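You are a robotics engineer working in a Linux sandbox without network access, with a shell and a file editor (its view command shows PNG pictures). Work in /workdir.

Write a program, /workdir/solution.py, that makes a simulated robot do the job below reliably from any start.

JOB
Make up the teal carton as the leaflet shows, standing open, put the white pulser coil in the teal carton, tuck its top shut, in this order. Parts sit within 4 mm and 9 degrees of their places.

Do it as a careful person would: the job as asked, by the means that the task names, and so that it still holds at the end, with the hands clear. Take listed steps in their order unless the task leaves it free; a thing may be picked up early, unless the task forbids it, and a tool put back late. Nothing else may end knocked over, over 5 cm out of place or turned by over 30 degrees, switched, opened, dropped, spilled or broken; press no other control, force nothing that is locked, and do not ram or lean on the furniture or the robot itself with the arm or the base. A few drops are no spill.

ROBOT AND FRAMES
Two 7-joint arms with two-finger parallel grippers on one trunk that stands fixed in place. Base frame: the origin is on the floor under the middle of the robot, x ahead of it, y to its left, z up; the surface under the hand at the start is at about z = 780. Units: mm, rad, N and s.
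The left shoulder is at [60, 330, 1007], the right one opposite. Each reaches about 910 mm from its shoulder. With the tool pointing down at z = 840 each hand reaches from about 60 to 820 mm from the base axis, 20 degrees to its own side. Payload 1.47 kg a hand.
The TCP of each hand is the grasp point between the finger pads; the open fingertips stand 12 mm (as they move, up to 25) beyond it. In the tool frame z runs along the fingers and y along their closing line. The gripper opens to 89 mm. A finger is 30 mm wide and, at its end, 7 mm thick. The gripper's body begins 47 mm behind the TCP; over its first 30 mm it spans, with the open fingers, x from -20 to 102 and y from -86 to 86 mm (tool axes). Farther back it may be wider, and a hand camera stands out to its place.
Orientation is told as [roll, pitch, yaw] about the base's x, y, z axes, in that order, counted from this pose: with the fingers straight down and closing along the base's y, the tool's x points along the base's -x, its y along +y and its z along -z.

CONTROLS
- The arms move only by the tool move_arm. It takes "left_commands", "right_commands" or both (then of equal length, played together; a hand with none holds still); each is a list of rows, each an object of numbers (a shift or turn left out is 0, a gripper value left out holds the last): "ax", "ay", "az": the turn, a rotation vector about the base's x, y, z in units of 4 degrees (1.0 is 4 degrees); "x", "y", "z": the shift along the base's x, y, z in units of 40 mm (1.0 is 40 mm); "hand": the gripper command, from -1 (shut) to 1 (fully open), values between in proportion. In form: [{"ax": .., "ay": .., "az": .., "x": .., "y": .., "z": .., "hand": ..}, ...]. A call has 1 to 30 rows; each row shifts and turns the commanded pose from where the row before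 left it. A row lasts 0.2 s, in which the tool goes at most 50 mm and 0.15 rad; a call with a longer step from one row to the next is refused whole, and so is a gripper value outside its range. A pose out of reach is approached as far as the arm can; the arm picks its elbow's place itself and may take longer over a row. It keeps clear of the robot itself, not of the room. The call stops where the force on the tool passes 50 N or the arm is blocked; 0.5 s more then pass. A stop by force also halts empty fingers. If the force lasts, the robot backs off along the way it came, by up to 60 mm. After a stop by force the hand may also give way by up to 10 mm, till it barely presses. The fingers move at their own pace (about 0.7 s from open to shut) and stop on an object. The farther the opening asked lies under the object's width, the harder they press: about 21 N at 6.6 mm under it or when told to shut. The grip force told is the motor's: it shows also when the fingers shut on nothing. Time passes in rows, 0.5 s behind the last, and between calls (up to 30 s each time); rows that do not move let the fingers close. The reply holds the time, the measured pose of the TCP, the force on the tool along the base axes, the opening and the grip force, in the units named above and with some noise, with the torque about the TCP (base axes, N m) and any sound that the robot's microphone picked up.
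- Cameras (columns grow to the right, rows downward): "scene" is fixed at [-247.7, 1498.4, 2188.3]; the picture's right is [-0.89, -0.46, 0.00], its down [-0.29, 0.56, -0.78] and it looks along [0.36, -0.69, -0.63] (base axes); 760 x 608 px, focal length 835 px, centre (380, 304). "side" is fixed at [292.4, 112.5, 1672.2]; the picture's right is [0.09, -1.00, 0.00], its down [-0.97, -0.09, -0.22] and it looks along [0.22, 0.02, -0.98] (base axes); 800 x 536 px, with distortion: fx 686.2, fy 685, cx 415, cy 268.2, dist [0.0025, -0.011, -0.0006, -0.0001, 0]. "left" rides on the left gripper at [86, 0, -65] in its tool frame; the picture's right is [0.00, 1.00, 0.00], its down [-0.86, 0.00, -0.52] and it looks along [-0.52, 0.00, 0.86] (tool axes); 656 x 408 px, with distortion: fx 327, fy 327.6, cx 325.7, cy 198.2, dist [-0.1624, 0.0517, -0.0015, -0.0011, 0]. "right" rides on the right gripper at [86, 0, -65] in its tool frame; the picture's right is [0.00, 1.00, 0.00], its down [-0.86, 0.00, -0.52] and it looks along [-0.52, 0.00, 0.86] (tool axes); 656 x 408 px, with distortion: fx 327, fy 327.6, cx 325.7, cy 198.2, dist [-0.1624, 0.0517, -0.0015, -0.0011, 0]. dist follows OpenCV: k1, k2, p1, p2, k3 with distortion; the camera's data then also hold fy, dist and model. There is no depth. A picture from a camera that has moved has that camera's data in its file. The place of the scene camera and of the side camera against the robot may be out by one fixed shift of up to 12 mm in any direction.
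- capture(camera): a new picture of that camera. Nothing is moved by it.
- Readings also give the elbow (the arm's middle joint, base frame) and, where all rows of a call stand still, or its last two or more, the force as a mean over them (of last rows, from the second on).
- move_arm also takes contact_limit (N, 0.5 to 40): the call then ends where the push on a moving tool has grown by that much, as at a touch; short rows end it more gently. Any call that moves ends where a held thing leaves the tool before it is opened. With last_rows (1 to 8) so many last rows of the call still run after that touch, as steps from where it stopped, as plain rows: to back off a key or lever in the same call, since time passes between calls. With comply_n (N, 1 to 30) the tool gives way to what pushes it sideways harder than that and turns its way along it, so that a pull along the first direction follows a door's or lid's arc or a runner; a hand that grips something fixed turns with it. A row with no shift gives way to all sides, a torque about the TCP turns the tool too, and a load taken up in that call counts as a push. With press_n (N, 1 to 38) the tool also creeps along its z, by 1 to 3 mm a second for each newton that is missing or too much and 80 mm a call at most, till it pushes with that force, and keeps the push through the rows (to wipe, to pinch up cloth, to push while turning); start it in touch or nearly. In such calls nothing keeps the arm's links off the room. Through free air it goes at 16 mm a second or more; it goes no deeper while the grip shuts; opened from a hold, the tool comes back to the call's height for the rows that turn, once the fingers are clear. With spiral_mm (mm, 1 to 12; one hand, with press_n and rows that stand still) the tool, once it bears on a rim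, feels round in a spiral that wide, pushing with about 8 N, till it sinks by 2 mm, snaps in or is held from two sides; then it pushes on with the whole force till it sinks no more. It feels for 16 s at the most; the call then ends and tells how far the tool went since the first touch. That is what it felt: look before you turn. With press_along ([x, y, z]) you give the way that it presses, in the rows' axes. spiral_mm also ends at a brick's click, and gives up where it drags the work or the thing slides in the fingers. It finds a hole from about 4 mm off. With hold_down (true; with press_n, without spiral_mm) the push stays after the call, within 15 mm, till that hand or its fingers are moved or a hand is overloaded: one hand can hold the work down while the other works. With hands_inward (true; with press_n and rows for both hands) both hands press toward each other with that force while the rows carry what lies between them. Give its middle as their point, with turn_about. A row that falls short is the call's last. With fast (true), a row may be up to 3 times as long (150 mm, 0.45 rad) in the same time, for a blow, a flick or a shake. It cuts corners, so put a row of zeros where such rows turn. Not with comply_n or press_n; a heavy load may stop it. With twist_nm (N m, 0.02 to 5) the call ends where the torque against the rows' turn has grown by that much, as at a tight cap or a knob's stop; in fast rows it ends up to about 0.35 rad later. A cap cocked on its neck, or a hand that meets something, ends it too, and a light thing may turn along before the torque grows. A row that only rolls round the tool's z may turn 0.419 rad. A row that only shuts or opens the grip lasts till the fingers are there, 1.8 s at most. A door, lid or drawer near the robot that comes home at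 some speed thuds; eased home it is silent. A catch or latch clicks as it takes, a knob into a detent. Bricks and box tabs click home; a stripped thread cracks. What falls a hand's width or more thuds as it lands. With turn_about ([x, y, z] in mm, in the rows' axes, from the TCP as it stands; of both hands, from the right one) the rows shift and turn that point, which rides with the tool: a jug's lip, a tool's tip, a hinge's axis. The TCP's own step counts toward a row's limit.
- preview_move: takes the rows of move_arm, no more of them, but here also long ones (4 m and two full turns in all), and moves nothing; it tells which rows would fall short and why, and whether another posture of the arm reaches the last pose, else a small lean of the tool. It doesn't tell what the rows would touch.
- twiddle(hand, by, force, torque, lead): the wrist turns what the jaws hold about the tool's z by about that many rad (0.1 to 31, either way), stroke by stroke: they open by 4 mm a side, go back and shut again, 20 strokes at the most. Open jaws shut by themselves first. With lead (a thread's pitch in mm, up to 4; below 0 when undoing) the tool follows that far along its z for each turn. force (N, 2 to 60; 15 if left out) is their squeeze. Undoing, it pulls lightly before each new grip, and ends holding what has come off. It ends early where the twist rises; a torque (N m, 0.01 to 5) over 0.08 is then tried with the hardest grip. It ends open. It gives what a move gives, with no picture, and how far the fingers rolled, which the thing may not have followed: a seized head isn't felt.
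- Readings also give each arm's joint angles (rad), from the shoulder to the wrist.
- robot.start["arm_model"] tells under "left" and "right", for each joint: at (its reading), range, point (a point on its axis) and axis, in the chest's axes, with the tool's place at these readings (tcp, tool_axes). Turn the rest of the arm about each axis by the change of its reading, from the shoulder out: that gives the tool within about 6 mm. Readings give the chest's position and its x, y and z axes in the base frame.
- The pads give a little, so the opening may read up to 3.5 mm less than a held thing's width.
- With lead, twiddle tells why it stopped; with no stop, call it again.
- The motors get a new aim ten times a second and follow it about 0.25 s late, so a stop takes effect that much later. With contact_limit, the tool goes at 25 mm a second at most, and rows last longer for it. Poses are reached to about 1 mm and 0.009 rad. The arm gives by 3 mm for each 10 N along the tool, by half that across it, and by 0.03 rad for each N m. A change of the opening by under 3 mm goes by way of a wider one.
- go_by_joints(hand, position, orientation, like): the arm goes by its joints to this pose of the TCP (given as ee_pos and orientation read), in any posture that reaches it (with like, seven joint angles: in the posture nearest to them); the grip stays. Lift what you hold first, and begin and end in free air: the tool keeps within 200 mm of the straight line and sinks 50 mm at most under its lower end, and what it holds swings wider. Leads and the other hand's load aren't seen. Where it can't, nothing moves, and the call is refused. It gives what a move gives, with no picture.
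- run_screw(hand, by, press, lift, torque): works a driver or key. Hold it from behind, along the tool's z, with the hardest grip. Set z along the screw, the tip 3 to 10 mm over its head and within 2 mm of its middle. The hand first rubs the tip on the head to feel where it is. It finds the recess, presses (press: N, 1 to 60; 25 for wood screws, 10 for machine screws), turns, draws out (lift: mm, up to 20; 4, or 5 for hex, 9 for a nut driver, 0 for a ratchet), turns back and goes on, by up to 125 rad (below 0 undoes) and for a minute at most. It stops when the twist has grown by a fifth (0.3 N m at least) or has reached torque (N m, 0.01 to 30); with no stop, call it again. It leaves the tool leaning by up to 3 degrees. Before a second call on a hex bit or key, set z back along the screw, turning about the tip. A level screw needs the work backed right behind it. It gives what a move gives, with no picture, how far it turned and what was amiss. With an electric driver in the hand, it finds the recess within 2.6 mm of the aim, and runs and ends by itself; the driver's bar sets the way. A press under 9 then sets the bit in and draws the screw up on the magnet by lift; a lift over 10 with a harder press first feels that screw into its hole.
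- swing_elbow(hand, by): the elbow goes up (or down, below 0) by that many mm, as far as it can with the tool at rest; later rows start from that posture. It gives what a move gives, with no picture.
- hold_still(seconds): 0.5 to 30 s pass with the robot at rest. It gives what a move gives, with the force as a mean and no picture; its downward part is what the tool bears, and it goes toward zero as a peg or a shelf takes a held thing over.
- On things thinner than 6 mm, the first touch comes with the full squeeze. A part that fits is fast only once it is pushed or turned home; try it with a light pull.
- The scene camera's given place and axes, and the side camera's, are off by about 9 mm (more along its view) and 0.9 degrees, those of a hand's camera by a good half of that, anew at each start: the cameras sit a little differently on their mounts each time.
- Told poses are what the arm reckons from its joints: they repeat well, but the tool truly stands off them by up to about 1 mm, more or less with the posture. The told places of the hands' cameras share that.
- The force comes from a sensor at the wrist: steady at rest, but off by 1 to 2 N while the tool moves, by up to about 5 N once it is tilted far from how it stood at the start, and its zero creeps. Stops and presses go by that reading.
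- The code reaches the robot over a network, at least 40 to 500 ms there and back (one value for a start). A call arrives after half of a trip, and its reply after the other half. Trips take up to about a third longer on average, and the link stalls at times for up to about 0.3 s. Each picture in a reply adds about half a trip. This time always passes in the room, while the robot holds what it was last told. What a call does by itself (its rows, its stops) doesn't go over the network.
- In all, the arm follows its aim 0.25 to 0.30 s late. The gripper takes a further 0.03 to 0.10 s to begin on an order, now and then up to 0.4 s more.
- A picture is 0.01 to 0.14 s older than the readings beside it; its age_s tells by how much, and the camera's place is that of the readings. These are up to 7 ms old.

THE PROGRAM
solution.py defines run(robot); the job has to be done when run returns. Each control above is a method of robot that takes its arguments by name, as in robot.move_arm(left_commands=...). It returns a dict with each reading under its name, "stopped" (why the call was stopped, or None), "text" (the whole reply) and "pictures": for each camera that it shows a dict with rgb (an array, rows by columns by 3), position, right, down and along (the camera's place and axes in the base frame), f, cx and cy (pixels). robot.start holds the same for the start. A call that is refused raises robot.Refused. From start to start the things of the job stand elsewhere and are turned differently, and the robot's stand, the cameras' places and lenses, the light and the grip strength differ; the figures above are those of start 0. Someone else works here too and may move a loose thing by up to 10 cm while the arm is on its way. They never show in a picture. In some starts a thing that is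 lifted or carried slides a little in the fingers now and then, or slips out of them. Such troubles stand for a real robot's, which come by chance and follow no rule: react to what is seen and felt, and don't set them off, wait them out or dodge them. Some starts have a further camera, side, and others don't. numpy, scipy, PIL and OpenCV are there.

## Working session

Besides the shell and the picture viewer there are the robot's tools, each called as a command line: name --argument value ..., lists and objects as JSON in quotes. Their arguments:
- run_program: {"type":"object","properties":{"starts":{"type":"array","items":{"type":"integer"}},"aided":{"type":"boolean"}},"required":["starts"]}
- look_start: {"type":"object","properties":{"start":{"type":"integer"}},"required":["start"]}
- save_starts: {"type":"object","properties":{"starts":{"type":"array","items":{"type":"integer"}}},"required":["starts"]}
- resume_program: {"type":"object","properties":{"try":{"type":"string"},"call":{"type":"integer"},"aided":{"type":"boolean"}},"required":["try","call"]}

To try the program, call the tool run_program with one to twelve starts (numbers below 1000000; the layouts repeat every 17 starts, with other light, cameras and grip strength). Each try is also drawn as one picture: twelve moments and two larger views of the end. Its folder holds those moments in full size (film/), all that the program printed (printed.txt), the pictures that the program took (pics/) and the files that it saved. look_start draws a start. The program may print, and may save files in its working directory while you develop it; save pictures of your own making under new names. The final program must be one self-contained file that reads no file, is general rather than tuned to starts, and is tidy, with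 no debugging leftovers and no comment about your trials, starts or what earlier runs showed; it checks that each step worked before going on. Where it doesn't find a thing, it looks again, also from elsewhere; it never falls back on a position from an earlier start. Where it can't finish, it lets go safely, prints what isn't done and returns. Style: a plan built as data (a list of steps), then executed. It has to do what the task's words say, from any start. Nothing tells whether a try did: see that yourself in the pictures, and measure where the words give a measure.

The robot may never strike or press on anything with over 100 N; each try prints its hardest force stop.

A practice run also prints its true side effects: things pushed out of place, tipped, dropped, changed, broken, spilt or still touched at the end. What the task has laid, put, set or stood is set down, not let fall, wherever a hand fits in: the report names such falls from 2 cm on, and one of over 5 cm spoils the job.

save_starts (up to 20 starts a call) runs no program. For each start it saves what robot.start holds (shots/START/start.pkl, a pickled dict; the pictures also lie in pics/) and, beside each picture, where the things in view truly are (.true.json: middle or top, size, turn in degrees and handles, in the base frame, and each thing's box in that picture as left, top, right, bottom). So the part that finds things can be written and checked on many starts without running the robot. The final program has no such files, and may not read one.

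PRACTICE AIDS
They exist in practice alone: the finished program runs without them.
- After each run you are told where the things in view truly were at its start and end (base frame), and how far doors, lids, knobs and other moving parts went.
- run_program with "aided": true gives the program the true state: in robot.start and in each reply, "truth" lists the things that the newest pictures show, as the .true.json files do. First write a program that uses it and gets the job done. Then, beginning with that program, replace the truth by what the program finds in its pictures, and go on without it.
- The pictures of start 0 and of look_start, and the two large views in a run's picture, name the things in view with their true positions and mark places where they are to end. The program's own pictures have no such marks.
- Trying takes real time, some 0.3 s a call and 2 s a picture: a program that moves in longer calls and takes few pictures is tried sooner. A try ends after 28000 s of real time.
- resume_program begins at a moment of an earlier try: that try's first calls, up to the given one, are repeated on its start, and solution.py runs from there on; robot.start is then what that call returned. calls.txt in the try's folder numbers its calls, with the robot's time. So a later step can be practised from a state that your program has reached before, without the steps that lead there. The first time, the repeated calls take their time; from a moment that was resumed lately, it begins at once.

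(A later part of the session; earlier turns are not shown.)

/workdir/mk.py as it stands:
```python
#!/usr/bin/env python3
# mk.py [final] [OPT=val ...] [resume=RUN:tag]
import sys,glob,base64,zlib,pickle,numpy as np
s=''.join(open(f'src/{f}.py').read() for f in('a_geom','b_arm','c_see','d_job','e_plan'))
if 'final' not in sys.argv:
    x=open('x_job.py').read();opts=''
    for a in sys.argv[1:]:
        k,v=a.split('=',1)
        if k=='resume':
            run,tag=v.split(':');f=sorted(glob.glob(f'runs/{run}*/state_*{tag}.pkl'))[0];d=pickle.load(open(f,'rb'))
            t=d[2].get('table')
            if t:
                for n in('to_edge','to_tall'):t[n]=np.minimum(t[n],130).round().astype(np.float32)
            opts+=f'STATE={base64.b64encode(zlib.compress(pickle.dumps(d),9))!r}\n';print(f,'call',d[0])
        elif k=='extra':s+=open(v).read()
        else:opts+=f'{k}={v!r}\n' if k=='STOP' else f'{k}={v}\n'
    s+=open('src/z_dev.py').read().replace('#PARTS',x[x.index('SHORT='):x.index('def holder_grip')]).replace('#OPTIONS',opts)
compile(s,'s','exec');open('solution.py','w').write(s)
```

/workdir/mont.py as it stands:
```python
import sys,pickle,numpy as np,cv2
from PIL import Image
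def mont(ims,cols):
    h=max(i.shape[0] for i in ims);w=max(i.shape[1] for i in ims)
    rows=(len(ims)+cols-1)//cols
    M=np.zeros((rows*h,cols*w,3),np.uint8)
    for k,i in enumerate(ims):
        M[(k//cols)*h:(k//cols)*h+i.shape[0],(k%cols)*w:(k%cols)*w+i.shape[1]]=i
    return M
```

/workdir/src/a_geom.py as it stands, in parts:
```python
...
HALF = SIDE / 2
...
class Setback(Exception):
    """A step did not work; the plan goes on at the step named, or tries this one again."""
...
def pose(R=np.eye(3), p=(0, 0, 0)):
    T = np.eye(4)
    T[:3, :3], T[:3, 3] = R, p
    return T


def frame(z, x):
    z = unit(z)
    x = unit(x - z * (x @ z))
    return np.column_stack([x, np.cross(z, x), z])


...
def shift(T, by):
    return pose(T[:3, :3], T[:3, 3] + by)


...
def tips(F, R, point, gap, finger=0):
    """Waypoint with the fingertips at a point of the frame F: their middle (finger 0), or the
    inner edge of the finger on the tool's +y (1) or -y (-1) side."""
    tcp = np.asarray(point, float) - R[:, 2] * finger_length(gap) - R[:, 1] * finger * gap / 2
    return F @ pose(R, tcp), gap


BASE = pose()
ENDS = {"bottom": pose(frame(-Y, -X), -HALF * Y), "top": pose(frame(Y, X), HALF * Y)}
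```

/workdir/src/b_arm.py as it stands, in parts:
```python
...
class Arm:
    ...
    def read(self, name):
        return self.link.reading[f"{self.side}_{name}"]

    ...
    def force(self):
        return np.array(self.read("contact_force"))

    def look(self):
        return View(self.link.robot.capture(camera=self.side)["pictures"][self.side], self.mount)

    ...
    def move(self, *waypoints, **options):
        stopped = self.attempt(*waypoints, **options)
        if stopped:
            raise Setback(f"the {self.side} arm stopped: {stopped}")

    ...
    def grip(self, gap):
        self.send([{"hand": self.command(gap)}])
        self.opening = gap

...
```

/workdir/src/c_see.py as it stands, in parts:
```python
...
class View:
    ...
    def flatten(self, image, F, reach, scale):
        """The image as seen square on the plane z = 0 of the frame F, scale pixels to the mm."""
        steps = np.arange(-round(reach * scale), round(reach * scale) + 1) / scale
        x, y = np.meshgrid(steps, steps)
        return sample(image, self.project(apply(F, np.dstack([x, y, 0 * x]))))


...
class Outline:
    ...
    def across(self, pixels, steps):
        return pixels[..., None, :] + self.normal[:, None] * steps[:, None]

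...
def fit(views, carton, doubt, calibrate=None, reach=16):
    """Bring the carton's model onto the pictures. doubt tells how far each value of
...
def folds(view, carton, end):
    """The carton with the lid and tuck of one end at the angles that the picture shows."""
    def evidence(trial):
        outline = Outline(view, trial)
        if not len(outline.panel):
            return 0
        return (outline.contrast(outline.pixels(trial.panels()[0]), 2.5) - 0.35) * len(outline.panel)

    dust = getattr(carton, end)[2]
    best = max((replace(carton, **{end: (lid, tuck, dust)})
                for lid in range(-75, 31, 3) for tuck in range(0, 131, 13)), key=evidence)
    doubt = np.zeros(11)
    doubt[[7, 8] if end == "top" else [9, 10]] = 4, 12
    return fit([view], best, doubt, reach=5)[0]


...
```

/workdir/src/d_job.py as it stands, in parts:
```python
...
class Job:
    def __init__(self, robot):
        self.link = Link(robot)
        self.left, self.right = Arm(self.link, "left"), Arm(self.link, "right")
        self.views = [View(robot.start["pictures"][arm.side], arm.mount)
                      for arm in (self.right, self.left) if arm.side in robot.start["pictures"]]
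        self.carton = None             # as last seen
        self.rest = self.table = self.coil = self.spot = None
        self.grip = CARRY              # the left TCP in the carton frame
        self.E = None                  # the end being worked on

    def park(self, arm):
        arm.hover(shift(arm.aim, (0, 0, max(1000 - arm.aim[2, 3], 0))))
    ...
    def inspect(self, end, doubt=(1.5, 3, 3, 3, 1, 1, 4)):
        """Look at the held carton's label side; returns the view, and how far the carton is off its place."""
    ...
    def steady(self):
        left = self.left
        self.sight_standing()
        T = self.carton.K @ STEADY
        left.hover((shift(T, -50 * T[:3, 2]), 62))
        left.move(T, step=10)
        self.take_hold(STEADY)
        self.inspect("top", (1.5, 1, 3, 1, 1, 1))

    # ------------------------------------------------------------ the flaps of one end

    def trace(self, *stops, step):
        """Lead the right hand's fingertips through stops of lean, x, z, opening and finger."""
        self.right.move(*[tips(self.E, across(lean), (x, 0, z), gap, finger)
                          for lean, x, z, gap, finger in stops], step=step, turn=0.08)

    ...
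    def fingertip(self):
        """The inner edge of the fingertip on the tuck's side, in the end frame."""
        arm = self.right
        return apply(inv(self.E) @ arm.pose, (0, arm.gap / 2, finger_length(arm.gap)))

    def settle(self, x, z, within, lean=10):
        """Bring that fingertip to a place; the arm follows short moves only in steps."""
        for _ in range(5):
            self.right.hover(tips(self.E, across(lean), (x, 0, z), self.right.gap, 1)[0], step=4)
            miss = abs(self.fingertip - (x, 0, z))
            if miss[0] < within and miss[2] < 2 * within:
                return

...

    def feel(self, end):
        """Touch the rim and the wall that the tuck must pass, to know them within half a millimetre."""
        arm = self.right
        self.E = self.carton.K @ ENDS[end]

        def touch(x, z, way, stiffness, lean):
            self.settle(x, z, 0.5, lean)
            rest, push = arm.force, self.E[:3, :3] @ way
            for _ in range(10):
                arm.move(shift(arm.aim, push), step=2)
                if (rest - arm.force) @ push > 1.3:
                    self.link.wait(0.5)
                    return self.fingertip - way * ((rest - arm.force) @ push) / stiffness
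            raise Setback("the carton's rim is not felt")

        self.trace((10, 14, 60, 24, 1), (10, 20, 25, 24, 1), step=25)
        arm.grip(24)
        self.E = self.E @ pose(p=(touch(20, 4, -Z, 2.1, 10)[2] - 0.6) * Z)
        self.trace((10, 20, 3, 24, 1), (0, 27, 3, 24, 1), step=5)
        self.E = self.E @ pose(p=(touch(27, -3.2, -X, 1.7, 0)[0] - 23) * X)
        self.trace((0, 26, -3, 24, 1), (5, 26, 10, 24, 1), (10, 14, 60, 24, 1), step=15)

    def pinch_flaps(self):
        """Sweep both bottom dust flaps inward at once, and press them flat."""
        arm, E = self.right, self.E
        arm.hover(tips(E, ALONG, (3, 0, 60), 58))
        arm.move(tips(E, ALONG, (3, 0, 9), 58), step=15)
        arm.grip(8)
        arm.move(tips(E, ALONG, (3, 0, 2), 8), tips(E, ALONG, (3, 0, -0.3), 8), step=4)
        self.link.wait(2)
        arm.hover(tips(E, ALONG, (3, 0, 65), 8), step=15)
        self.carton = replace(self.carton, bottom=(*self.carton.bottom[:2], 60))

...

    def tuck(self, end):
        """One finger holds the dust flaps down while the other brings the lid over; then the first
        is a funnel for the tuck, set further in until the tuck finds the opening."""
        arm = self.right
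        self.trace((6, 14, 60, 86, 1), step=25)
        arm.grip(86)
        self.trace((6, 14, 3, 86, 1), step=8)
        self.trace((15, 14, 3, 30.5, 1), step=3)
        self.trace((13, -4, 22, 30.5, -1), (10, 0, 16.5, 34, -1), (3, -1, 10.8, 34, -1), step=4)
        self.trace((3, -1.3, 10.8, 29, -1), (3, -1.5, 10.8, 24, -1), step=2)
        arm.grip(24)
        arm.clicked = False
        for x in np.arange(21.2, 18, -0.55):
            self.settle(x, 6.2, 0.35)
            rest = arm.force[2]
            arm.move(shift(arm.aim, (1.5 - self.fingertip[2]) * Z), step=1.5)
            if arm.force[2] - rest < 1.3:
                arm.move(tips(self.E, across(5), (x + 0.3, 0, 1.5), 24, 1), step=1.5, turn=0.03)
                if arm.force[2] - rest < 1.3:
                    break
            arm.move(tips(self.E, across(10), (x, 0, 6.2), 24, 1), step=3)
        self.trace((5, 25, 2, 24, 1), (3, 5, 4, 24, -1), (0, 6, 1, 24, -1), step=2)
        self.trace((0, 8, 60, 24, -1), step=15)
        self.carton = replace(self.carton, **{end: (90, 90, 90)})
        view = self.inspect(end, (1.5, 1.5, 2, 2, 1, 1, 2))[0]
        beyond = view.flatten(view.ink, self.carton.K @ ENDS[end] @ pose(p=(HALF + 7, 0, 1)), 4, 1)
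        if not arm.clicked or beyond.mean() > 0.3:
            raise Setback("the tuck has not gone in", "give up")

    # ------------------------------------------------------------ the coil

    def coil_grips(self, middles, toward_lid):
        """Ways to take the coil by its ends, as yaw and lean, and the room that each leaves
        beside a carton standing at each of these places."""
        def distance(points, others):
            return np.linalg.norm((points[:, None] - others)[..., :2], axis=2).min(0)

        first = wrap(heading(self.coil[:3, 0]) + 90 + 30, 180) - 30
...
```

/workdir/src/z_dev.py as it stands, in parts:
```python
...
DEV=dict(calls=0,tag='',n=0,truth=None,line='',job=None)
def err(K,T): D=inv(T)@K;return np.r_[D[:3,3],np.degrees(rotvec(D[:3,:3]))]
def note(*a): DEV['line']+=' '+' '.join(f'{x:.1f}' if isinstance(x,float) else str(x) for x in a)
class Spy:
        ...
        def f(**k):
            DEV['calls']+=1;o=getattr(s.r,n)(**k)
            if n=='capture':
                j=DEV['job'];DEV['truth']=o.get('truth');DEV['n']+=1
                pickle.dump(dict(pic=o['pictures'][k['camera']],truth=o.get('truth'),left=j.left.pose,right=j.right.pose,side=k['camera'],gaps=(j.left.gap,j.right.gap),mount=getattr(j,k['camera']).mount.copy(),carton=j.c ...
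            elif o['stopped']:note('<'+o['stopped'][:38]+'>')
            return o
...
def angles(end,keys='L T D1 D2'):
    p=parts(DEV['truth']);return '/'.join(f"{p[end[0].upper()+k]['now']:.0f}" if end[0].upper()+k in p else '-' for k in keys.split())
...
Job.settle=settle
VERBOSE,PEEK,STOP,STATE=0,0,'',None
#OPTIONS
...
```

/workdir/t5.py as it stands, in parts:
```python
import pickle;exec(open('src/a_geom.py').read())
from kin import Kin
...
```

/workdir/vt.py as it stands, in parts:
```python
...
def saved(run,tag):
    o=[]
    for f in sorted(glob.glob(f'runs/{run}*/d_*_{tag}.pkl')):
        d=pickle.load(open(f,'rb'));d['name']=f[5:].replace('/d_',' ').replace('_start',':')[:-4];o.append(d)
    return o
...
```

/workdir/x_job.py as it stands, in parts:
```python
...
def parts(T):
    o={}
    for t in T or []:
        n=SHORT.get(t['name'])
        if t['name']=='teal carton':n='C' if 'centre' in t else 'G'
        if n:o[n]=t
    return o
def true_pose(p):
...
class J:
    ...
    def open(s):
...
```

View /workdir/v/a.png

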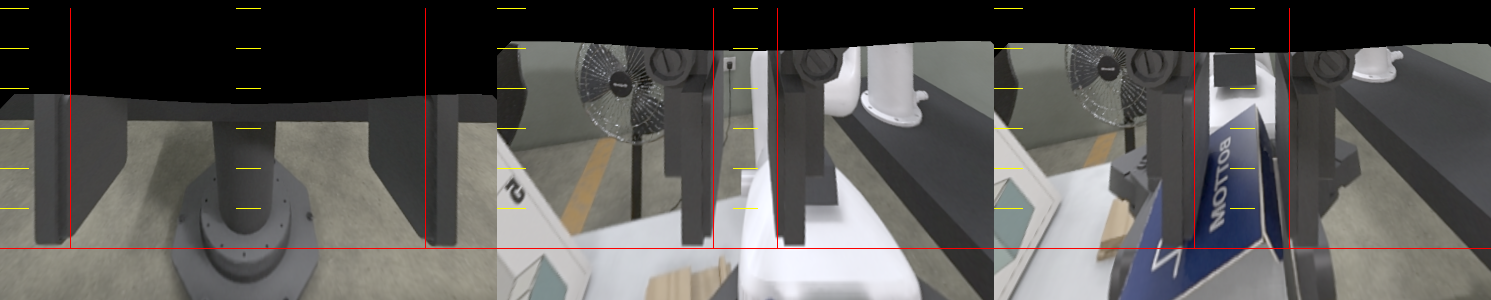

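```bash
cd /workdir
python3 - <<'E'
import re
p='src/d_job.py';s=open(p).read()
a=s.index('    def feel(self, end):');b=s.index('    def pinch_flaps')
s=s[:a]+s[b:]
a=s.index('    def tuck(self, end):');b=s.index('    # ------------------------------------------------------------ the coil')
s=s[:a]+'''    def sight_end(self, end, lid, tuck):
        """Measure an end from where the right hand is, with its lid and tuck at about these angles."""
        doubt = np.r_[1.5, 1, 1, 1, 1, 1, 2, 0, 0, 0, 0]
        doubt[FOLDS[end]] = 5, 15
        guess = replace(self.carton, **{end: (lid, tuck, 80)})
        self.carton, share = fit([self.right.look()], guess, doubt, reach=10)
        self.E = self.carton.K @ ENDS[end]
        return share

    def tuck(self, end):
        """One finger holds the dust flaps down while the other brings the lid over; then the first
        is a funnel for the tuck, set further in until the tuck finds the opening."""
        arm = self.right
        self.trace((0, -70, 62, 86, -1), step=25)
        arm.grip(86)
        self.trace((0, -70, 11, 86, -1), step=10)
        self.trace((0, -56, 13, 72, -1), (0, -42, 23, 58, -1), (4, -26, 28, 42, -1), (12, 14, 3, 42, 1), step=4)
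        self.trace((15, 14, 3, 30.5, 1), step=2.5)
        self.trace((13, -4, 22, 30.5, -1), (10, 0, 16.5, 34, -1), (3, -1, 10.8, 34, -1), step=4)
        self.sight_end(end, 64, getattr(self.carton, end)[1])
        self.trace((3, -1.3, 10.8, 29, -1), (3, -1.3, 10.8, 24, -1), step=3)
        arm.clicked = False
        for x in np.arange(21.2, 18.5, -0.55):
            self.settle(x, 6.2, 0.35)
            rest = arm.force[2]
            arm.move(shift(arm.aim, (1.5 - self.fingertip[2]) * Z), step=1.5)
            note(f'F{arm.force[2] - rest:.1f}')
            if arm.force[2] - rest < 1.3:
                arm.move(tips(self.E, across(5), (x + 0.3, 0, 1.5), 24, 1), step=1.5, turn=0.03)
                note(f'F{arm.force[2] - rest:.1f}')
                if arm.force[2] - rest < 1.3:
                    break
            arm.move(tips(self.E, across(10), (x, 0, 6.2), 24, 1), step=3)
        self.trace((5, 25, 2, 24, 1), (3, 5, 4, 24, -1), (0, 6, 1, 24, -1), step=2)
        self.trace((0, 8, 60, 24, -1), step=15)
        self.carton = replace(self.carton, **{end: (90, 90, 90)})
        view = self.inspect(end, (1.5, 1.5, 2, 2, 1, 1, 2))[0]
        beyond = view.flatten(view.ink, self.carton.K @ ENDS[end] @ pose(p=(HALF + 7, 0, 1)), 4, 1)
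        if not arm.clicked or beyond.mean() > 0.3:
            raise Setback("the tuck has not gone in", "give up")

'''+s[b:]
s=s.replace("        self.E = None                  # the end being worked on\n","        self.E = None                  # the end being worked on\n        self.lean = 0                  # of the hand that holds the coil\n")
s=s.replace("""        self.inspect("top", (1.5, 1, 3, 1, 1, 1))
""","""        self.inspect("top", (1.5, 1, 3, 1, 1, 1))
        self.E = self.carton.K @ ENDS["top"]
""")
open(p,'w').write(s)
p='src/e_plan.py';s=open(p).read()
s=re.sub(r'.*Job.feel.*\n','',s);open(p,'w').write(s)
p='src/a_geom.py';s=open(p).read()
s=s.replace('''"top": pose(frame(Y, X), HALF * Y)}
''','''"top": pose(frame(Y, X), HALF * Y)}
FOLDS = {"top": slice(7, 9), "bottom": slice(9, 11)}   # their places among a carton's changes
''');open(p,'w').write(s)
p='src/c_see.py';s=open(p).read()
s=s.replace('doubt[[7, 8] if end == "top" else [9, 10]] = 4, 12','doubt[FOLDS[end]] = 4, 12');open(p,'w').write(s)
p='src/z_dev.py';s=open(p).read()
s=s.replace("VERBOSE,PEEK,STOP,STATE=","""_se=Job.sight_end
def sight_end(s,end,*a):
    K=s.carton.K;q=_se(s,end,*a);T=true_pose(parts(DEV['truth']));f=lambda K:str(err(K@ENDS[end],s.E).round(1)[[0,1,2,5]].tolist()).replace(' ','')
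    note(f'[V q{q:.2f} was',f(K),'true',f(T) if T is not None else '','%.0f/%.0f'%getattr(s.carton,end)[:2],angles(end),f'S{s.carton.corner:.0f}]');return q
Job.sight_end=sight_end
VERBOSE,PEEK,STOP,STATE=""")
open(p,'w').write(s)
E
./mk.py PEEK=1 resume=044:creaseb
```

```text
runs/044_start1/state_0066_creaseb.pkl call 66
```

resume_program --try "044_start1" --call 66 --aided true

```text
start 1: the program ran to its end; ended at 296 s after 128 calls; force stops 0; side effects: none; picture: runs/046_start1/film.png
truly, at the start (base frame, mm): white pulser coil middle [534.0, -44.0, 790.0], turned 138.0 degrees; teal carton top [547.0, 56.0, 819.0], turned -180.0 degrees; top tuck middle [503.0, 149.0, 802.0], turned to 0.0 degrees (shut 90.0, open 0.0); top lid middle [503.0, 121.0, 802.0], turned to 0.0 degrees (shut 90.0, open 0.0); carton panel middle [503.0, 76.0, 802.0], turned to 6.0 degrees (shut 0.0, open 90.0); side panel middle [503.0, 76.0, 799.0], turned to 6.0 degrees (shut 0.0, open 90.0); bottom label-side dust flap middle [502.0, 44.0, 799.0], turned to -0.0 degrees (shut 90.0, open 0.0); top far-side dust flap middle [546.0, 109.0, 800.0], turned to 0.0 degrees (shut 90.0, open 0.0); carton panel middle [547.0, 77.0, 800.0], turned to 6.0 degrees (shut 0.0, open 90.0); blank rest middle [528.0, 77.0, 789.0], turned -90.0 degrees; back box flap middle [565.0, -344.0, 915.0], turned to -18.0 degrees (shut 90.0, open -18.0); bottom far-side dust flap middle [549.0, 44.0, 799.0], turned to 0.0 degrees (shut 90.0, open 0.0); bottom lid middle [547.0, 32.0, 796.0], turned to -0.0 degrees (shut 90.0, open 0.0); bottom tuck middle [548.0, 5.0, 796.0], turned to -0.0 degrees (shut 90.0, open 0.0); left box flap middle [456.0, -430.0, 912.0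], turned to -18.0 degrees (shut 90.0, open -18.0); sealed carton middle [495.0, -383.0, 850.0], turned 0.0 degrees
truly, at the end (base frame, mm): teal carton middle [451.0, -130.0, 803.0], turned -78.0 degrees; white pulser coil middle [471.0, -127.0, 792.0], turned 13.0 degrees; teal carton top [473.0, -125.0, 783.0], turned -78.0 degrees; blank rest middle [528.0, 77.0, 789.0], turned -90.0 degrees; top far-side dust flap middle [472.0, -114.0, 825.0], turned to 89.3 degrees (shut 90.0, open 0.0); top lid middle [473.0, -125.0, 826.0], turned to 90.0 degrees (shut 90.0, open 0.0); carton panel middle [468.0, -103.0, 803.0], turned to 90.3 degrees (shut 0.0, open 90.0); top label-side dust flap middle [475.0, -136.0, 823.0], turned to 100.0 degrees (shut 90.0, open 0.0); top tuck middle [454.0, -129.0, 819.0], turned to 101.5 degrees (shut 90.0, open 0.0); carton panel middle [495.0, -120.0, 803.0], turned to 90.3 degrees (shut 0.0, open 90.0); side panel middle [478.0, -147.0, 803.0], turned to 90.3 degrees (shut 0.0, open 90.0); bottom far-side dust flap middle [470.0, -115.0, 781.0], turned to 89.2 degrees (shut 90.0, open 0.0); bottom tuck middle [493.0, -121.0, 787.0], turned to 97.9 degrees (shut 90.0, open 0.0); bottom lid middle [473.0, -125.0, 780.0], turned to 90.0 degrees (shut 90.0, open 0.0); bottom label-side dust flap middle [477.0, -136.0, 781.0], turned to 89.2 degrees (shut 90.0, open 0.0); back box flap middle [565.0, -344.0, 915.0], turned to -18.0 degrees (shut 90.0, open -18.0)
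truly, parts that move: top tuck turns from 90 (shut) to 0 (open) degrees: 0 at the start, 0 to 101.5 on the way, 101.5 at the end; top lid turns from 90 (shut) to 0 (open) degrees: 0 at the start, -93.7 to 90 on the way, 90 at the end; carton panel turns from 0 (shut) to 90 (open) degrees: 6 at the start, 6 to 6 on the way, 6 at the end; side panel turns from 0 (shut) to 90 (open) degrees: 6 at the start, 6 to 90.4 on the way, 90.3 at the end; bottom label-side dust flap turns from 90 (shut) to 0 (open) degrees: -0 at the start, -0 to 97.7 on the way, 89.2 at the end; top far-side dust flap turns from 90 (shut) to 0 (open) degrees: 0 at the start, 0 to 100 on the way, 89.3 at the end; carton panel turns from 0 (shut) to 90 (open) degrees: 6 at the start, 6 to 6 on the way, 6 at the end; back box flap turns from 90 (shut) to -18 (open) degrees: -18 at the start, -18 to -18 on the way, -18 at the end
66 creaseb: saw -29/68 true -28/68
80 tuckb: [V q0.81 was [0.2,-1.1,-0.2,0.0] true [0.6,-1.2,-0.5,-0.3] 68/69 68/69/86/96 S90] 21.2:66/85 F0.6 F1.3 20.6:76/105 F0.3 F0.5 90/104/89/96
114 creaset: saw -29/56 true -29/57
126 stand: <stopped in row 8 (left hand): the forc>
136 pick_coil: coil err [1.6 0.2]
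144 put_coil: in K [  2.8 -11.5  -0.9] 0.0 0 seen [ 2.4 -0.2] -64/57/0/-0
170 tuckt: [V q0.81 was [-0.5,0.1,-1.3,0.1] true [0.7,-0.6,-0.0,-0.0] 66/65 66/66/86/100 S90] 21.2:64/86 F0.6 F0.2 q0.95 [-1 -1 -2  0  0  0] 90/102/89/100
The coil is in the carton, and the carton is shut.
calls 194 t 296
```

View /workdir/runs/046_start1/film.png

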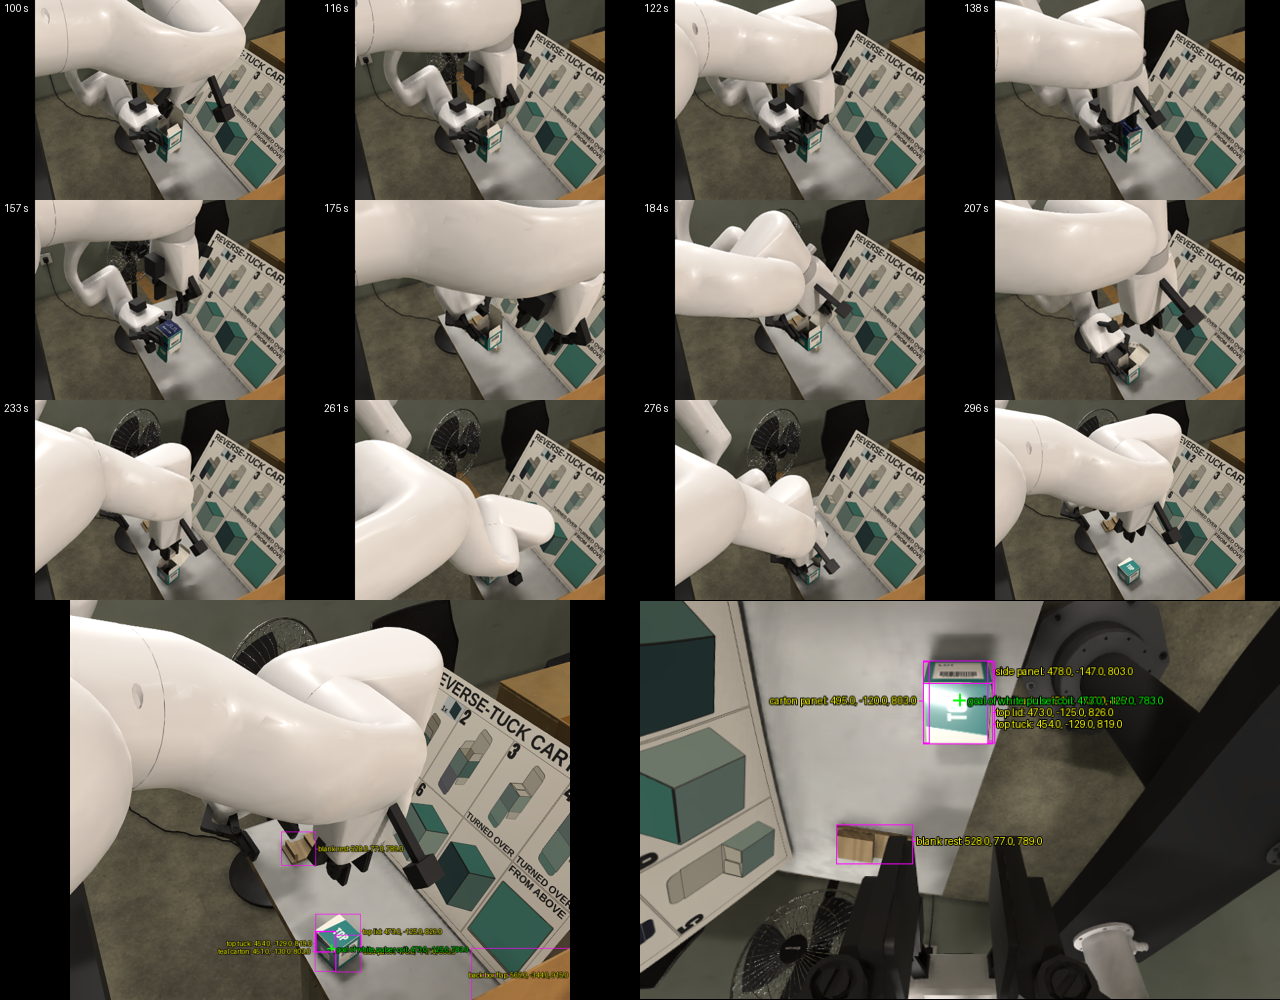

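```bash
cd /workdir && python3 - <<'E'
from vt import *
d=saved('046','finish')[0]
for t in d['truth']:
    if 'coil' in t.get('name','') or 'teal' in t.get('name','') : print(t)
print([ (t.get('name')) for t in d['truth']])
d=saved('046','put_coil')[-1]
for t in d['truth']:
    if 'coil' in t.get('name','') or 'teal' in t.get('name','') : print(t)
E
ls runs/046_start1 runs/046_start1/film | head -70 | tr '\n' ' '
```

```text
{'name': 'teal carton', 'centre': [451.0, -130.0, 803.0], 'size': [44.0, 1.0, 45.0], 'yaw': -78.0, 'tilt': 0, 'foot_top_z': [781.0, 826.0]}
{'name': 'white pulser coil', 'centre': [471.0, -127.0, 792.0], 'size': [38.0, 24.0, 20.0], 'yaw': 13.0, 'tilt': 0, 'foot_top_z': [781.0, 802.0]}
{'name': 'teal carton', 'top': [473.0, -125.0, 783.0], 'size': [42.0, 42.0], 'yaw': -78.0}
['teal carton', 'white pulser coil', 'teal carton', 'top lid', 'top label-side dust flap', 'top far-side dust flap', 'top tuck', 'side panel', 'carton panel', 'carton panel', 'bottom tuck', 'bottom label-side dust flap', 'bottom lid', 'bottom far-side dust flap', 'blank rest', 'back box flap']
{'name': 'teal carton', 'centre': [451.0, -130.0, 803.0], 'size': [44.0, 1.0, 45.0], 'yaw': -76.0, 'tilt': 0, 'foot_top_z': [781.0, 826.0]}
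{'name': 'white pulser coil', 'centre': [470.0, -126.0, 792.0], 'size': [38.0, 24.0, 20.0], 'yaw': 14.0, 'tilt': 0, 'foot_top_z': [781.0, 802.0]}
{'name': 'teal carton', 'top': [472.0, -125.0, 783.0], 'size': [42.0, 42.0], 'yaw': -76.0}
runs/046_start1: calls.txt d_0074_creaseb.pkl d_0087_tuckb.pkl d_0089_tuckb.pkl d_0095_tuckb.pkl d_0102_tuckb.pkl d_0114_check_hold.pkl d_0122_creaset.pkl d_0135_stand.pkl d_0136_stand.pkl d_0140_pick_coil.pkl d_0142_pick_coil.pkl d_0146_put_coil.pkl d_0153_put_coil.pkl d_0155_steady.pkl d_0156_steady.pkl d_0161_steady.pkl d_0177_tuckt.pkl d_0179_tuckt.pkl d_0187_tuckt.pkl d_0192_finish.pkl d_0193_finish.pkl film film.png pics printed.txt solution.py state_0066_creaseb.pkl state_0074_pinch_flaps.pkl state_0080_tuckb.pkl state_0102_turn_over.pkl state_0112_check_hold.pkl state_0114_creaset.pkl state_0122_lay_back.pkl state_0126_stand.pkl state_0136_pick_coil.pkl state_0144_put_coil.pkl state_0153_steady.pkl state_0161_push_flaps.pkl state_0170_tuckt.pkl state_0187_finish.pkl  runs/046_start1/film: 00_100s.png 01_116s.png 02_122s.png 03_138s.png 04_157s.png 05_175s.png 06_184s.png 07_207s.png 08_233s.png 09_261s.png 10_276s.png 11_296s.png 
```

```bash
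cd /workdir && ./mk.py
```

```text
(no output)
```

run_program --starts '[0,4,7,9]' --aided true

```text
start 0: the program ran to its end; ended at 230 s after 130 calls; force stops 0; side effects: teal carton is still touched; teal carton  back is still touched; picture: runs/047_start0/film.png
truly, at the start (base frame, mm): white pulser coil middle [490.0, 47.0, 790.0], turned -53.0 degrees; teal carton top [603.0, 192.0, 819.0], turned -167.0 degrees; back box flap middle [565.0, -144.0, 915.0], turned to -18.0 degrees (shut 90.0, open -18.0); left box flap middle [456.0, -230.0, 912.0], turned to -18.0 degrees (shut 90.0, open -18.0); sealed carton middle [495.0, -183.0, 850.0], turned 0.0 degrees; sealed carton middle [542.0, -183.0, 850.0], turned 0.0 degrees; sealed carton middle [495.0, -230.0, 850.0], turned 0.0 degrees; sealed carton middle [588.0, -183.0, 850.0], turned 0.0 degrees; top tuck middle [540.0, 272.0, 802.0], turned to 0.0 degrees (shut 90.0, open 0.0); sealed carton middle [542.0, -230.0, 850.0], turned 0.0 degrees; top lid middle [546.0, 245.0, 802.0], turned to 0.0 degrees (shut 90.0, open 0.0); carton panel middle [556.0, 202.0, 802.0], turned to 6.0 degrees (shut 0.0, open 90.0); sealed carton middle [588.0, -230.0, 850.0], turned 0.0 degrees; sealed carton middle [635.0, -183.0, 850.0], turned 0.0 degrees; side panel middle [556.0, 202.0, 799.0], turned to 6.0 degrees (shut 0.0, open 90.0); sealed carton middle [495.0, -276.0, 850.0], turned 0.0 degrees
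truly, at the end (base frame, mm): teal carton middle [451.0, 139.0, 951.0], turned -76.0 degrees; white pulser coil middle [490.0, 47.0, 790.0], turned -53.0 degrees; teal carton top [473.0, 143.0, 931.0], turned -76.0 degrees; carton panel middle [468.0, 165.0, 950.0], turned to 87.5 degrees (shut 0.0, open 90.0); top far-side dust flap middle [468.0, 167.0, 982.0], turned to 0.0 degrees (shut 90.0, open 0.0); bottom far-side dust flap middle [469.0, 153.0, 929.0], turned to 89.3 degrees (shut 90.0, open 0.0); carton panel middle [495.0, 148.0, 951.0], turned to 87.4 degrees (shut 0.0, open 90.0); bottom lid middle [473.0, 143.0, 928.0], turned to 89.9 degrees (shut 90.0, open 0.0); bottom tuck middle [492.0, 148.0, 935.0], turned to 100.3 degrees (shut 90.0, open 0.0); bottom label-side dust flap middle [477.0, 132.0, 931.0], turned to 96.8 degrees (shut 90.0, open 0.0); top tuck middle [494.0, 152.0, 1023.0], turned to 0.0 degrees (shut 90.0, open 0.0); top lid middle [494.0, 151.0, 996.0], turned to 0.0 degrees (shut 90.0, open 0.0); side panel middle [478.0, 122.0, 953.0], turned to 87.5 degrees (shut 0.0, open 90.0); top label-side dust flap middle [477.0, 124.0, 985.0], turned to -0.0 degrees (shut 90.0, open 0.0); blank rest middle [581.0, 208.0, 789.0], turned -77.0 degrees; carton leaflet middle [743.0, 130.0, 913.0], turned -89.0 degrees
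truly, parts that move: back box flap turns from 90 (shut) to -18 (open) degrees: -18 at the start, -18 to -18 on the way, -18 at the end; left box flap turns from 90 (shut) to -18 (open) degrees: -18 at the start, -18 to -18 on the way, -18 at the end; top tuck turns from 90 (shut) to 0 (open) degrees: 0 at the start, 0 to 0 on the way, 0 at the end; top lid turns from 90 (shut) to 0 (open) degrees: 0 at the start, 0 to 0.2 on the way, 0 at the end; carton panel turns from 0 (shut) to 90 (open) degrees: 6 at the start, 6 to 6 on the way, 6 at the end; side panel turns from 0 (shut) to 90 (open) degrees: 6 at the start, 6 to 93.4 on the way, 87.5 at the end; right box flap turns from 90 (shut) to -18 (open) degrees: -18 at the start, -18 to -18 on the way, -18 at the end; front box flap turns from 90 (shut) to -18 (open) degrees: -18 at the start, -18 to -18 on the way, -18 at the end
2 survey: spot [473. 146.] 14 mount [-3.4 -0.7 -7.2] coil err [ 0.3 -1. ]
22 sight_blank: q0.96 [-4 -1  2  9 49 17]
32 open_blank: q0.92 [-4 -1  2  9 50 17] q0.89 [-4 -1  2  9 50 17] <stopped in row 2 (left hand): the held>
crease the bottom tuck: the right arm stopped: it fell short
74 creaseb: saw -35/82 true -35/85
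88 tuckb: [V q0.86 was [0.4,-0.2,0.0,0.0] true [-0.8,0.4,0.9,0.3] 66/85 68/85/86/97 S91] 21.2 F2.5 20.6 F0.9 F0.2 90/100/89/97
check the hold: the right arm stopped: it fell short
crease the top tuck: the right arm stopped: it fell short
crease the top tuck: the right arm stopped: it fell short
crease the top tuck: the right arm stopped: it fell short
Not done: crease the top tuck, lay the top lid back, stand the carton, pick up the coil, put the coil in, steady the carton, fold the top dust flaps, tuck the top shut, let go
calls 130 t 230

start 4: the program ran to its end; ended at 247 s after 151 calls; force stops 0; side effects: none; picture: runs/047_start4/film.png
truly, at the start (base frame, mm): white pulser coil middle [533.0, 124.0, 790.0], turned 102.0 degrees; teal carton top [558.0, 196.0, 819.0], turned 175.0 degrees; left box flap middle [456.0, -230.0, 912.0], turned to -18.0 degrees (shut 90.0, open -18.0); back box flap middle [565.0, -144.0, 915.0], turned to -18.0 degrees (shut 90.0, open -18.0); top tuck middle [523.0, 293.0, 802.0], turned to 0.0 degrees (shut 90.0, open 0.0); top lid middle [521.0, 265.0, 802.0], turned to 0.0 degrees (shut 90.0, open 0.0); sealed carton middle [495.0, -183.0, 850.0], turned 0.0 degrees; carton panel middle [517.0, 221.0, 802.0], turned to 6.0 degrees (shut 0.0, open 90.0); side panel middle [517.0, 221.0, 799.0], turned to 6.0 degrees (shut 0.0, open 90.0); top far-side dust flap middle [562.0, 249.0, 800.0], turned to 0.0 degrees (shut 90.0, open 0.0); sealed carton middle [542.0, -183.0, 850.0], turned 0.0 degrees; sealed carton middle [495.0, -230.0, 850.0], turned 0.0 degrees; carton panel middle [561.0, 217.0, 800.0], turned to 6.0 degrees (shut 0.0, open 90.0); bottom label-side dust flap middle [513.0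, 189.0, 799.0], turned to -0.0 degrees (shut 90.0, open 0.0); blank rest middle [541.0, 219.0, 789.0], turned -95.0 degrees; sealed carton middle [542.0, -230.0, 850.0], turned 0.0 degrees
truly, at the end (base frame, mm): teal carton middle [451.0, 2.0, 803.0], turned -76.0 degrees; white pulser coil middle [476.0, 148.0, 790.0], turned 100.0 degrees; teal carton top [472.0, 8.0, 783.0], turned -76.0 degrees; top far-side dust flap middle [468.0, 30.0, 836.0], turned to 0.0 degrees (shut 90.0, open 0.0); top tuck middle [530.0, 22.0, 852.0], turned to 74.8 degrees (shut 90.0, open 0.0); carton panel middle [467.0, 29.0, 803.0], turned to 89.9 degrees (shut 0.0, open 90.0); top lid middle [513.0, 18.0, 835.0], turned to -63.3 degrees (shut 90.0, open 0.0); blank rest middle [542.0, 218.0, 789.0], turned -95.0 degrees; carton panel middle [494.0, 13.0, 803.0], turned to 89.9 degrees (shut 0.0, open 90.0); bottom far-side dust flap middle [469.0, 18.0, 781.0], turned to 89.4 degrees (shut 90.0, open 0.0); top label-side dust flap middle [477.0, -14.0, 836.0], turned to -0.0 degrees (shut 90.0, open 0.0); bottom tuck middle [492.0, 12.0, 787.0], turned to 102.6 degrees (shut 90.0, open 0.0); bottom lid middle [472.0, 8.0, 780.0], turned to 90.0 degrees (shut 90.0, open 0.0); side panel middle [478.0, -14.0, 803.0], turned to 89.9 degrees (shut 0.0, open 90.0); bottom label-side dust flap middle [476.0, -3.0, 783.0], turned to 98.4 degrees (shut 90.0, open 0.0); carton leaflet middle [749.0, 135.0, 913.0], turned -90.0 degrees
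truly, parts that move: left box flap turns from 90 (shut) to -18 (open) degrees: -18 at the start, -18 to -18 on the way, -18 at the end; back box flap turns from 90 (shut) to -18 (open) degrees: -18 at the start, -18 to -18 on the way, -18 at the end; top tuck turns from 90 (shut) to 0 (open) degrees: 0 at the start, 0 to 74.8 on the way, 74.8 at the end; top lid turns from 90 (shut) to 0 (open) degrees: 0 at the start, -95 to 0.3 on the way, -63.3 at the end; carton panel turns from 0 (shut) to 90 (open) degrees: 6 at the start, 6 to 6 on the way, 6 at the end; side panel turns from 0 (shut) to 90 (open) degrees: 6 at the start, 6 to 134.4 on the way, 89.9 at the end; top far-side dust flap turns from 90 (shut) to 0 (open) degrees: 0 at the start, 0 to 0 on the way, 0 at the end; carton panel turns from 0 (shut) to 90 (open) degrees: 6 at the start, 6 to 6 on the way, 6 at the end
0 find_blank: q0.88 [ 0 -9  0 -1  0  0]
2 survey: spot [473.   8.] 14 mount [ 6.4 -1.5  5.3] coil err [1.  0.7]
32 open_blank: <stopped in row 2 (left hand): the held>
66 creaseb: saw -58/79 true -58/82
80 tuckb: q0.65 [ 0  0  0 -1  0  0] [V q0.65 was [-0.1,-0.3,-1.0,-0.2] true [0.1,0.1,-0.3,-0.2] 65/80 65/82/86/98 S90] 21.2 F0.4 F0.3 90/103/89/98
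111 creaset: saw -32/74 true -32/75
123 stand: <stopped in row 9 (left hand): the forc>
pick up the coil: the coil has been moved
pick up the coil: the right arm stopped: it fell short
pick up the coil: the right arm stopped: it fell short
Not done: pick up the coil, put the coil in, steady the carton, fold the top dust flaps, tuck the top shut, let go
calls 151 t 247

start 7: the program ran to its end; ended at 142 s after 91 calls; force stops 0; side effects: teal carton is still touched; teal carton  back is still touched; picture: runs/047_start7/film.png
truly, at the start (base frame, mm): white pulser coil middle [592.0, -78.0, 790.0], turned 136.0 degrees; teal carton top [508.0, 138.0, 819.0], turned -113.0 degrees; top tuck middle [406.0, 133.0, 802.0], turned to 0.0 degrees (shut 90.0, open 0.0); top far-side dust flap middle [459.0, 157.0, 800.0], turned to 0.0 degrees (shut 90.0, open 0.0); top lid middle [431.0, 123.0, 802.0], turned to 0.0 degrees (shut 90.0, open 0.0); carton panel middle [489.0, 146.0, 800.0], turned to 6.0 degrees (shut 0.0, open 90.0); carton panel middle [472.0, 105.0, 802.0], turned to 6.0 degrees (shut 0.0, open 90.0); bottom far-side dust flap middle [519.0, 134.0, 799.0], turned to 0.0 degrees (shut 90.0, open 0.0); blank rest middle [482.0, 128.0, 789.0], turned -23.0 degrees; bottom lid middle [530.0, 129.0, 796.0], turned to -0.0 degrees (shut 90.0, open 0.0); bottom label-side dust flap middle [502.0, 92.0, 799.0], turned to -0.0 degrees (shut 90.0, open 0.0); bottom tuck middle [556.0, 118.0, 796.0], turned to -0.0 degrees (shut 90.0, open 0.0); carton leaflet middle [753.0, 154.0, 913.0], turned -47.0 degrees; back box flap middle [784.0, -127.0, 915.0], turned to -18.0 degrees (shut 90.0, open -18.0)
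truly, at the end (base frame, mm): teal carton middle [579.0, 60.0, 951.0], turned -76.0 degrees; white pulser coil middle [592.0, -78.0, 790.0], turned 136.0 degrees; teal carton top [558.0, 55.0, 971.0], turned -76.0 degrees; carton panel middle [552.0, 77.0, 951.0], turned to 90.1 degrees (shut 0.0, open 90.0); top far-side dust flap middle [551.0, 76.0, 919.0], turned to 0.0 degrees (shut 90.0, open 0.0); carton panel middle [536.0, 49.0, 951.0], turned to 90.0 degrees (shut 0.0, open 90.0); bottom far-side dust flap middle [554.0, 77.0, 983.0], turned to 0.9 degrees (shut 90.0, open 0.0); side panel middle [563.0, 33.0, 951.0], turned to 90.1 degrees (shut 0.0, open 90.0); top lid middle [536.0, 49.0, 907.0], turned to 0.5 degrees (shut 90.0, open 0.0); top label-side dust flap middle [564.0, 33.0, 919.0], turned to -0.0 degrees (shut 90.0, open 0.0); bottom label-side dust flap middle [562.0, 33.0, 983.0], turned to 0.1 degrees (shut 90.0, open 0.0); bottom lid middle [592.0, 64.0, 991.0], turned to -35.7 degrees (shut 90.0, open 0.0); bottom tuck middle [599.0, 65.0, 1013.0], turned to 85.8 degrees (shut 90.0, open 0.0); top tuck middle [536.0, 49.0, 879.0], turned to 0.0 degrees (shut 90.0, open 0.0); blank rest middle [482.0, 128.0, 789.0], turned -23.0 degrees; carton leaflet middle [753.0, 154.0, 913.0], turned -47.0 degrees
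truly, parts that move: top tuck turns from 90 (shut) to 0 (open) degrees: 0 at the start, 0 to 0 on the way, 0 at the end; top far-side dust flap turns from 90 (shut) to 0 (open) degrees: 0 at the start, 0 to 0 on the way, 0 at the end; top lid turns from 90 (shut) to 0 (open) degrees: 0 at the start, 0 to 0.5 on the way, 0.5 at the end; carton panel turns from 0 (shut) to 90 (open) degrees: 6 at the start, 6 to 6 on the way, 6 at the end; carton panel turns from 0 (shut) to 90 (open) degrees: 6 at the start, 6 to 6 on the way, 6 at the end; bottom far-side dust flap turns from 90 (shut) to 0 (open) degrees: 0 at the start, 0 to 0.9 on the way, 0.9 at the end; bottom lid turns from 90 (shut) to 0 (open) degrees: -0 at the start, -60.8 to -0 on the way, -35.7 at the end; bottom label-side dust flap turns from 90 (shut) to 0 (open) degrees: -0 at the start, -0 to 0.1 on the way, 0.1 at the end
0 find_blank: q0.88 [-10   1  -2   9  50  15]
2 survey: q0.94 [-4 -1  2  9 49 15] spot [557.  56.] 14 mount [-0.5  2.5 -0.7] coil err [0. 0.]
40 open_blank: <stopped in row 2 (left hand): the held>
53 lift_tube: q0.68 [  5  -1   0   0 -12   0]
crease the bottom tuck: the right arm stopped: it fell short
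crease the bottom tuck: the right arm stopped: it fell short
crease the bottom tuck: the right arm stopped: it fell short
Not done: crease the bottom tuck, fold the bottom dust flaps, tuck the bottom shut, turn the carton over, check the hold, crease the top tuck, lay the top lid back, stand the carton, pick up the coil, put the coil in, steady the carton, fold the top dust flaps, tuck the top shut, let go
calls 91 t 142

start 9: the program ran to its end; ended at 153 s after 89 calls; force stops 0; side effects: teal carton is still touched; teal carton  back is still touched; picture: runs/047_start9/film.png
truly, at the start (base frame, mm): white pulser coil middle [530.0, 56.0, 790.0], turned 94.0 degrees; teal carton top [571.0, 212.0, 819.0], turned 171.0 degrees; back box flap middle [565.0, -194.0, 915.0], turned to -18.0 degrees (shut 90.0, open -18.0); top tuck middle [542.0, 311.0, 802.0], turned to 0.0 degrees (shut 90.0, open 0.0); top lid middle [538.0, 283.0, 802.0], turned to 0.0 degrees (shut 90.0, open 0.0); carton panel middle [531.0, 239.0, 802.0], turned to 6.0 degrees (shut 0.0, open 90.0); side panel middle [531.0, 239.0, 799.0], turned to 6.0 degrees (shut 0.0, open 90.0); top far-side dust flap middle [578.0, 265.0, 800.0], turned to 0.0 degrees (shut 90.0, open 0.0); carton panel middle [574.0, 233.0, 800.0], turned to 6.0 degrees (shut 0.0, open 90.0); bottom label-side dust flap middle [524.0, 208.0, 799.0], turned to -0.0 degrees (shut 90.0, open 0.0); left box flap middle [456.0, -280.0, 912.0], turned to -18.0 degrees (shut 90.0, open -18.0); sealed carton middle [495.0, -233.0, 850.0], turned 0.0 degrees; blank rest middle [555.0, 236.0, 789.0], turned -99.0 degrees; sealed carton middle [542.0, -233.0, 850.0], turned 0.0 degrees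; bottom far-side dust flap middle [570.0, 200.0, 799.0], turned to 0.0 degrees (shut 90.0, open 0.0); bottom lid middle [567.0, 189.0, 796.0], turned to -0.0 degrees (shut 90.0, open 0.0)
truly, at the end (base frame, mm): teal carton middle [493.0, 155.0, 951.0], turned -67.0 degrees; white pulser coil middle [530.0, 56.0, 790.0], turned 94.0 degrees; teal carton top [472.0, 146.0, 972.0], turned -67.0 degrees; carton panel middle [463.0, 167.0, 951.0], turned to 90.2 degrees (shut 0.0, open 90.0); top far-side dust flap middle [462.0, 166.0, 919.0], turned to 0.0 degrees (shut 90.0, open 0.0); carton panel middle [451.0, 137.0, 951.0], turned to 90.2 degrees (shut 0.0, open 90.0); bottom far-side dust flap middle [464.0, 167.0, 984.0], turned to 1.0 degrees (shut 90.0, open 0.0); side panel middle [481.0, 125.0, 951.0], turned to 90.2 degrees (shut 0.0, open 90.0); top label-side dust flap middle [482.0, 126.0, 919.0], turned to -0.0 degrees (shut 90.0, open 0.0); top lid middle [452.0, 137.0, 907.0], turned to 0.3 degrees (shut 90.0, open 0.0); bottom label-side dust flap middle [480.0, 125.0, 984.0], turned to 0.3 degrees (shut 90.0, open 0.0); bottom lid middle [504.0, 160.0, 992.0], turned to -36.2 degrees (shut 90.0, open 0.0); bottom tuck middle [509.0, 162.0, 1009.0], turned to 130.0 degrees (shut 90.0, open 0.0); top tuck middle [452.0, 138.0, 879.0], turned to 0.0 degrees (shut 90.0, open 0.0); blank rest middle [556.0, 235.0, 789.0], turned -99.0 degrees; carton leaflet middle [744.0, 62.0, 913.0], turned -92.0 degrees
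truly, parts that move: back box flap turns from 90 (shut) to -18 (open) degrees: -18 at the start, -18 to -18 on the way, -18 at the end; top tuck turns from 90 (shut) to 0 (open) degrees: 0 at the start, 0 to 0 on the way, 0 at the end; top lid turns from 90 (shut) to 0 (open) degrees: 0 at the start, 0 to 0.3 on the way, 0.3 at the end; carton panel turns from 0 (shut) to 90 (open) degrees: 6 at the start, 6 to 6 on the way, 6 at the end; side panel turns from 0 (shut) to 90 (open) degrees: 6 at the start, 6 to 139.5 on the way, 90.2 at the end; top far-side dust flap turns from 90 (shut) to 0 (open) degrees: 0 at the start, 0 to 0 on the way, 0 at the end; carton panel turns from 0 (shut) to 90 (open) degrees: 6 at the start, 6 to 6 on the way, 6 at the end; bottom label-side dust flap turns from 90 (shut) to 0 (open) degrees: -0 at the start, -0 to 0.3 on the way, 0.3 at the end
0 find_blank: q0.84 [  0 -10  -3   1   0   0]
2 survey: spot [473. 146.] 23 mount [ 4.3  3.  -4.5] coil err [-0.7  0.3]
32 open_blank: <stopped in row 1 (left hand): the held>
crease the bottom tuck: the right arm stopped: it fell short
crease the bottom tuck: the right arm stopped: it fell short
crease the bottom tuck: the right arm stopped: it fell short
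Not done: crease the bottom tuck, fold the bottom dust flaps, tuck the bottom shut, turn the carton over, check the hold, crease the top tuck, lay the top lid back, stand the carton, pick up the coil, put the coil in, steady the carton, fold the top dust flaps, tuck the top shut, let go
calls 89 t 152
```

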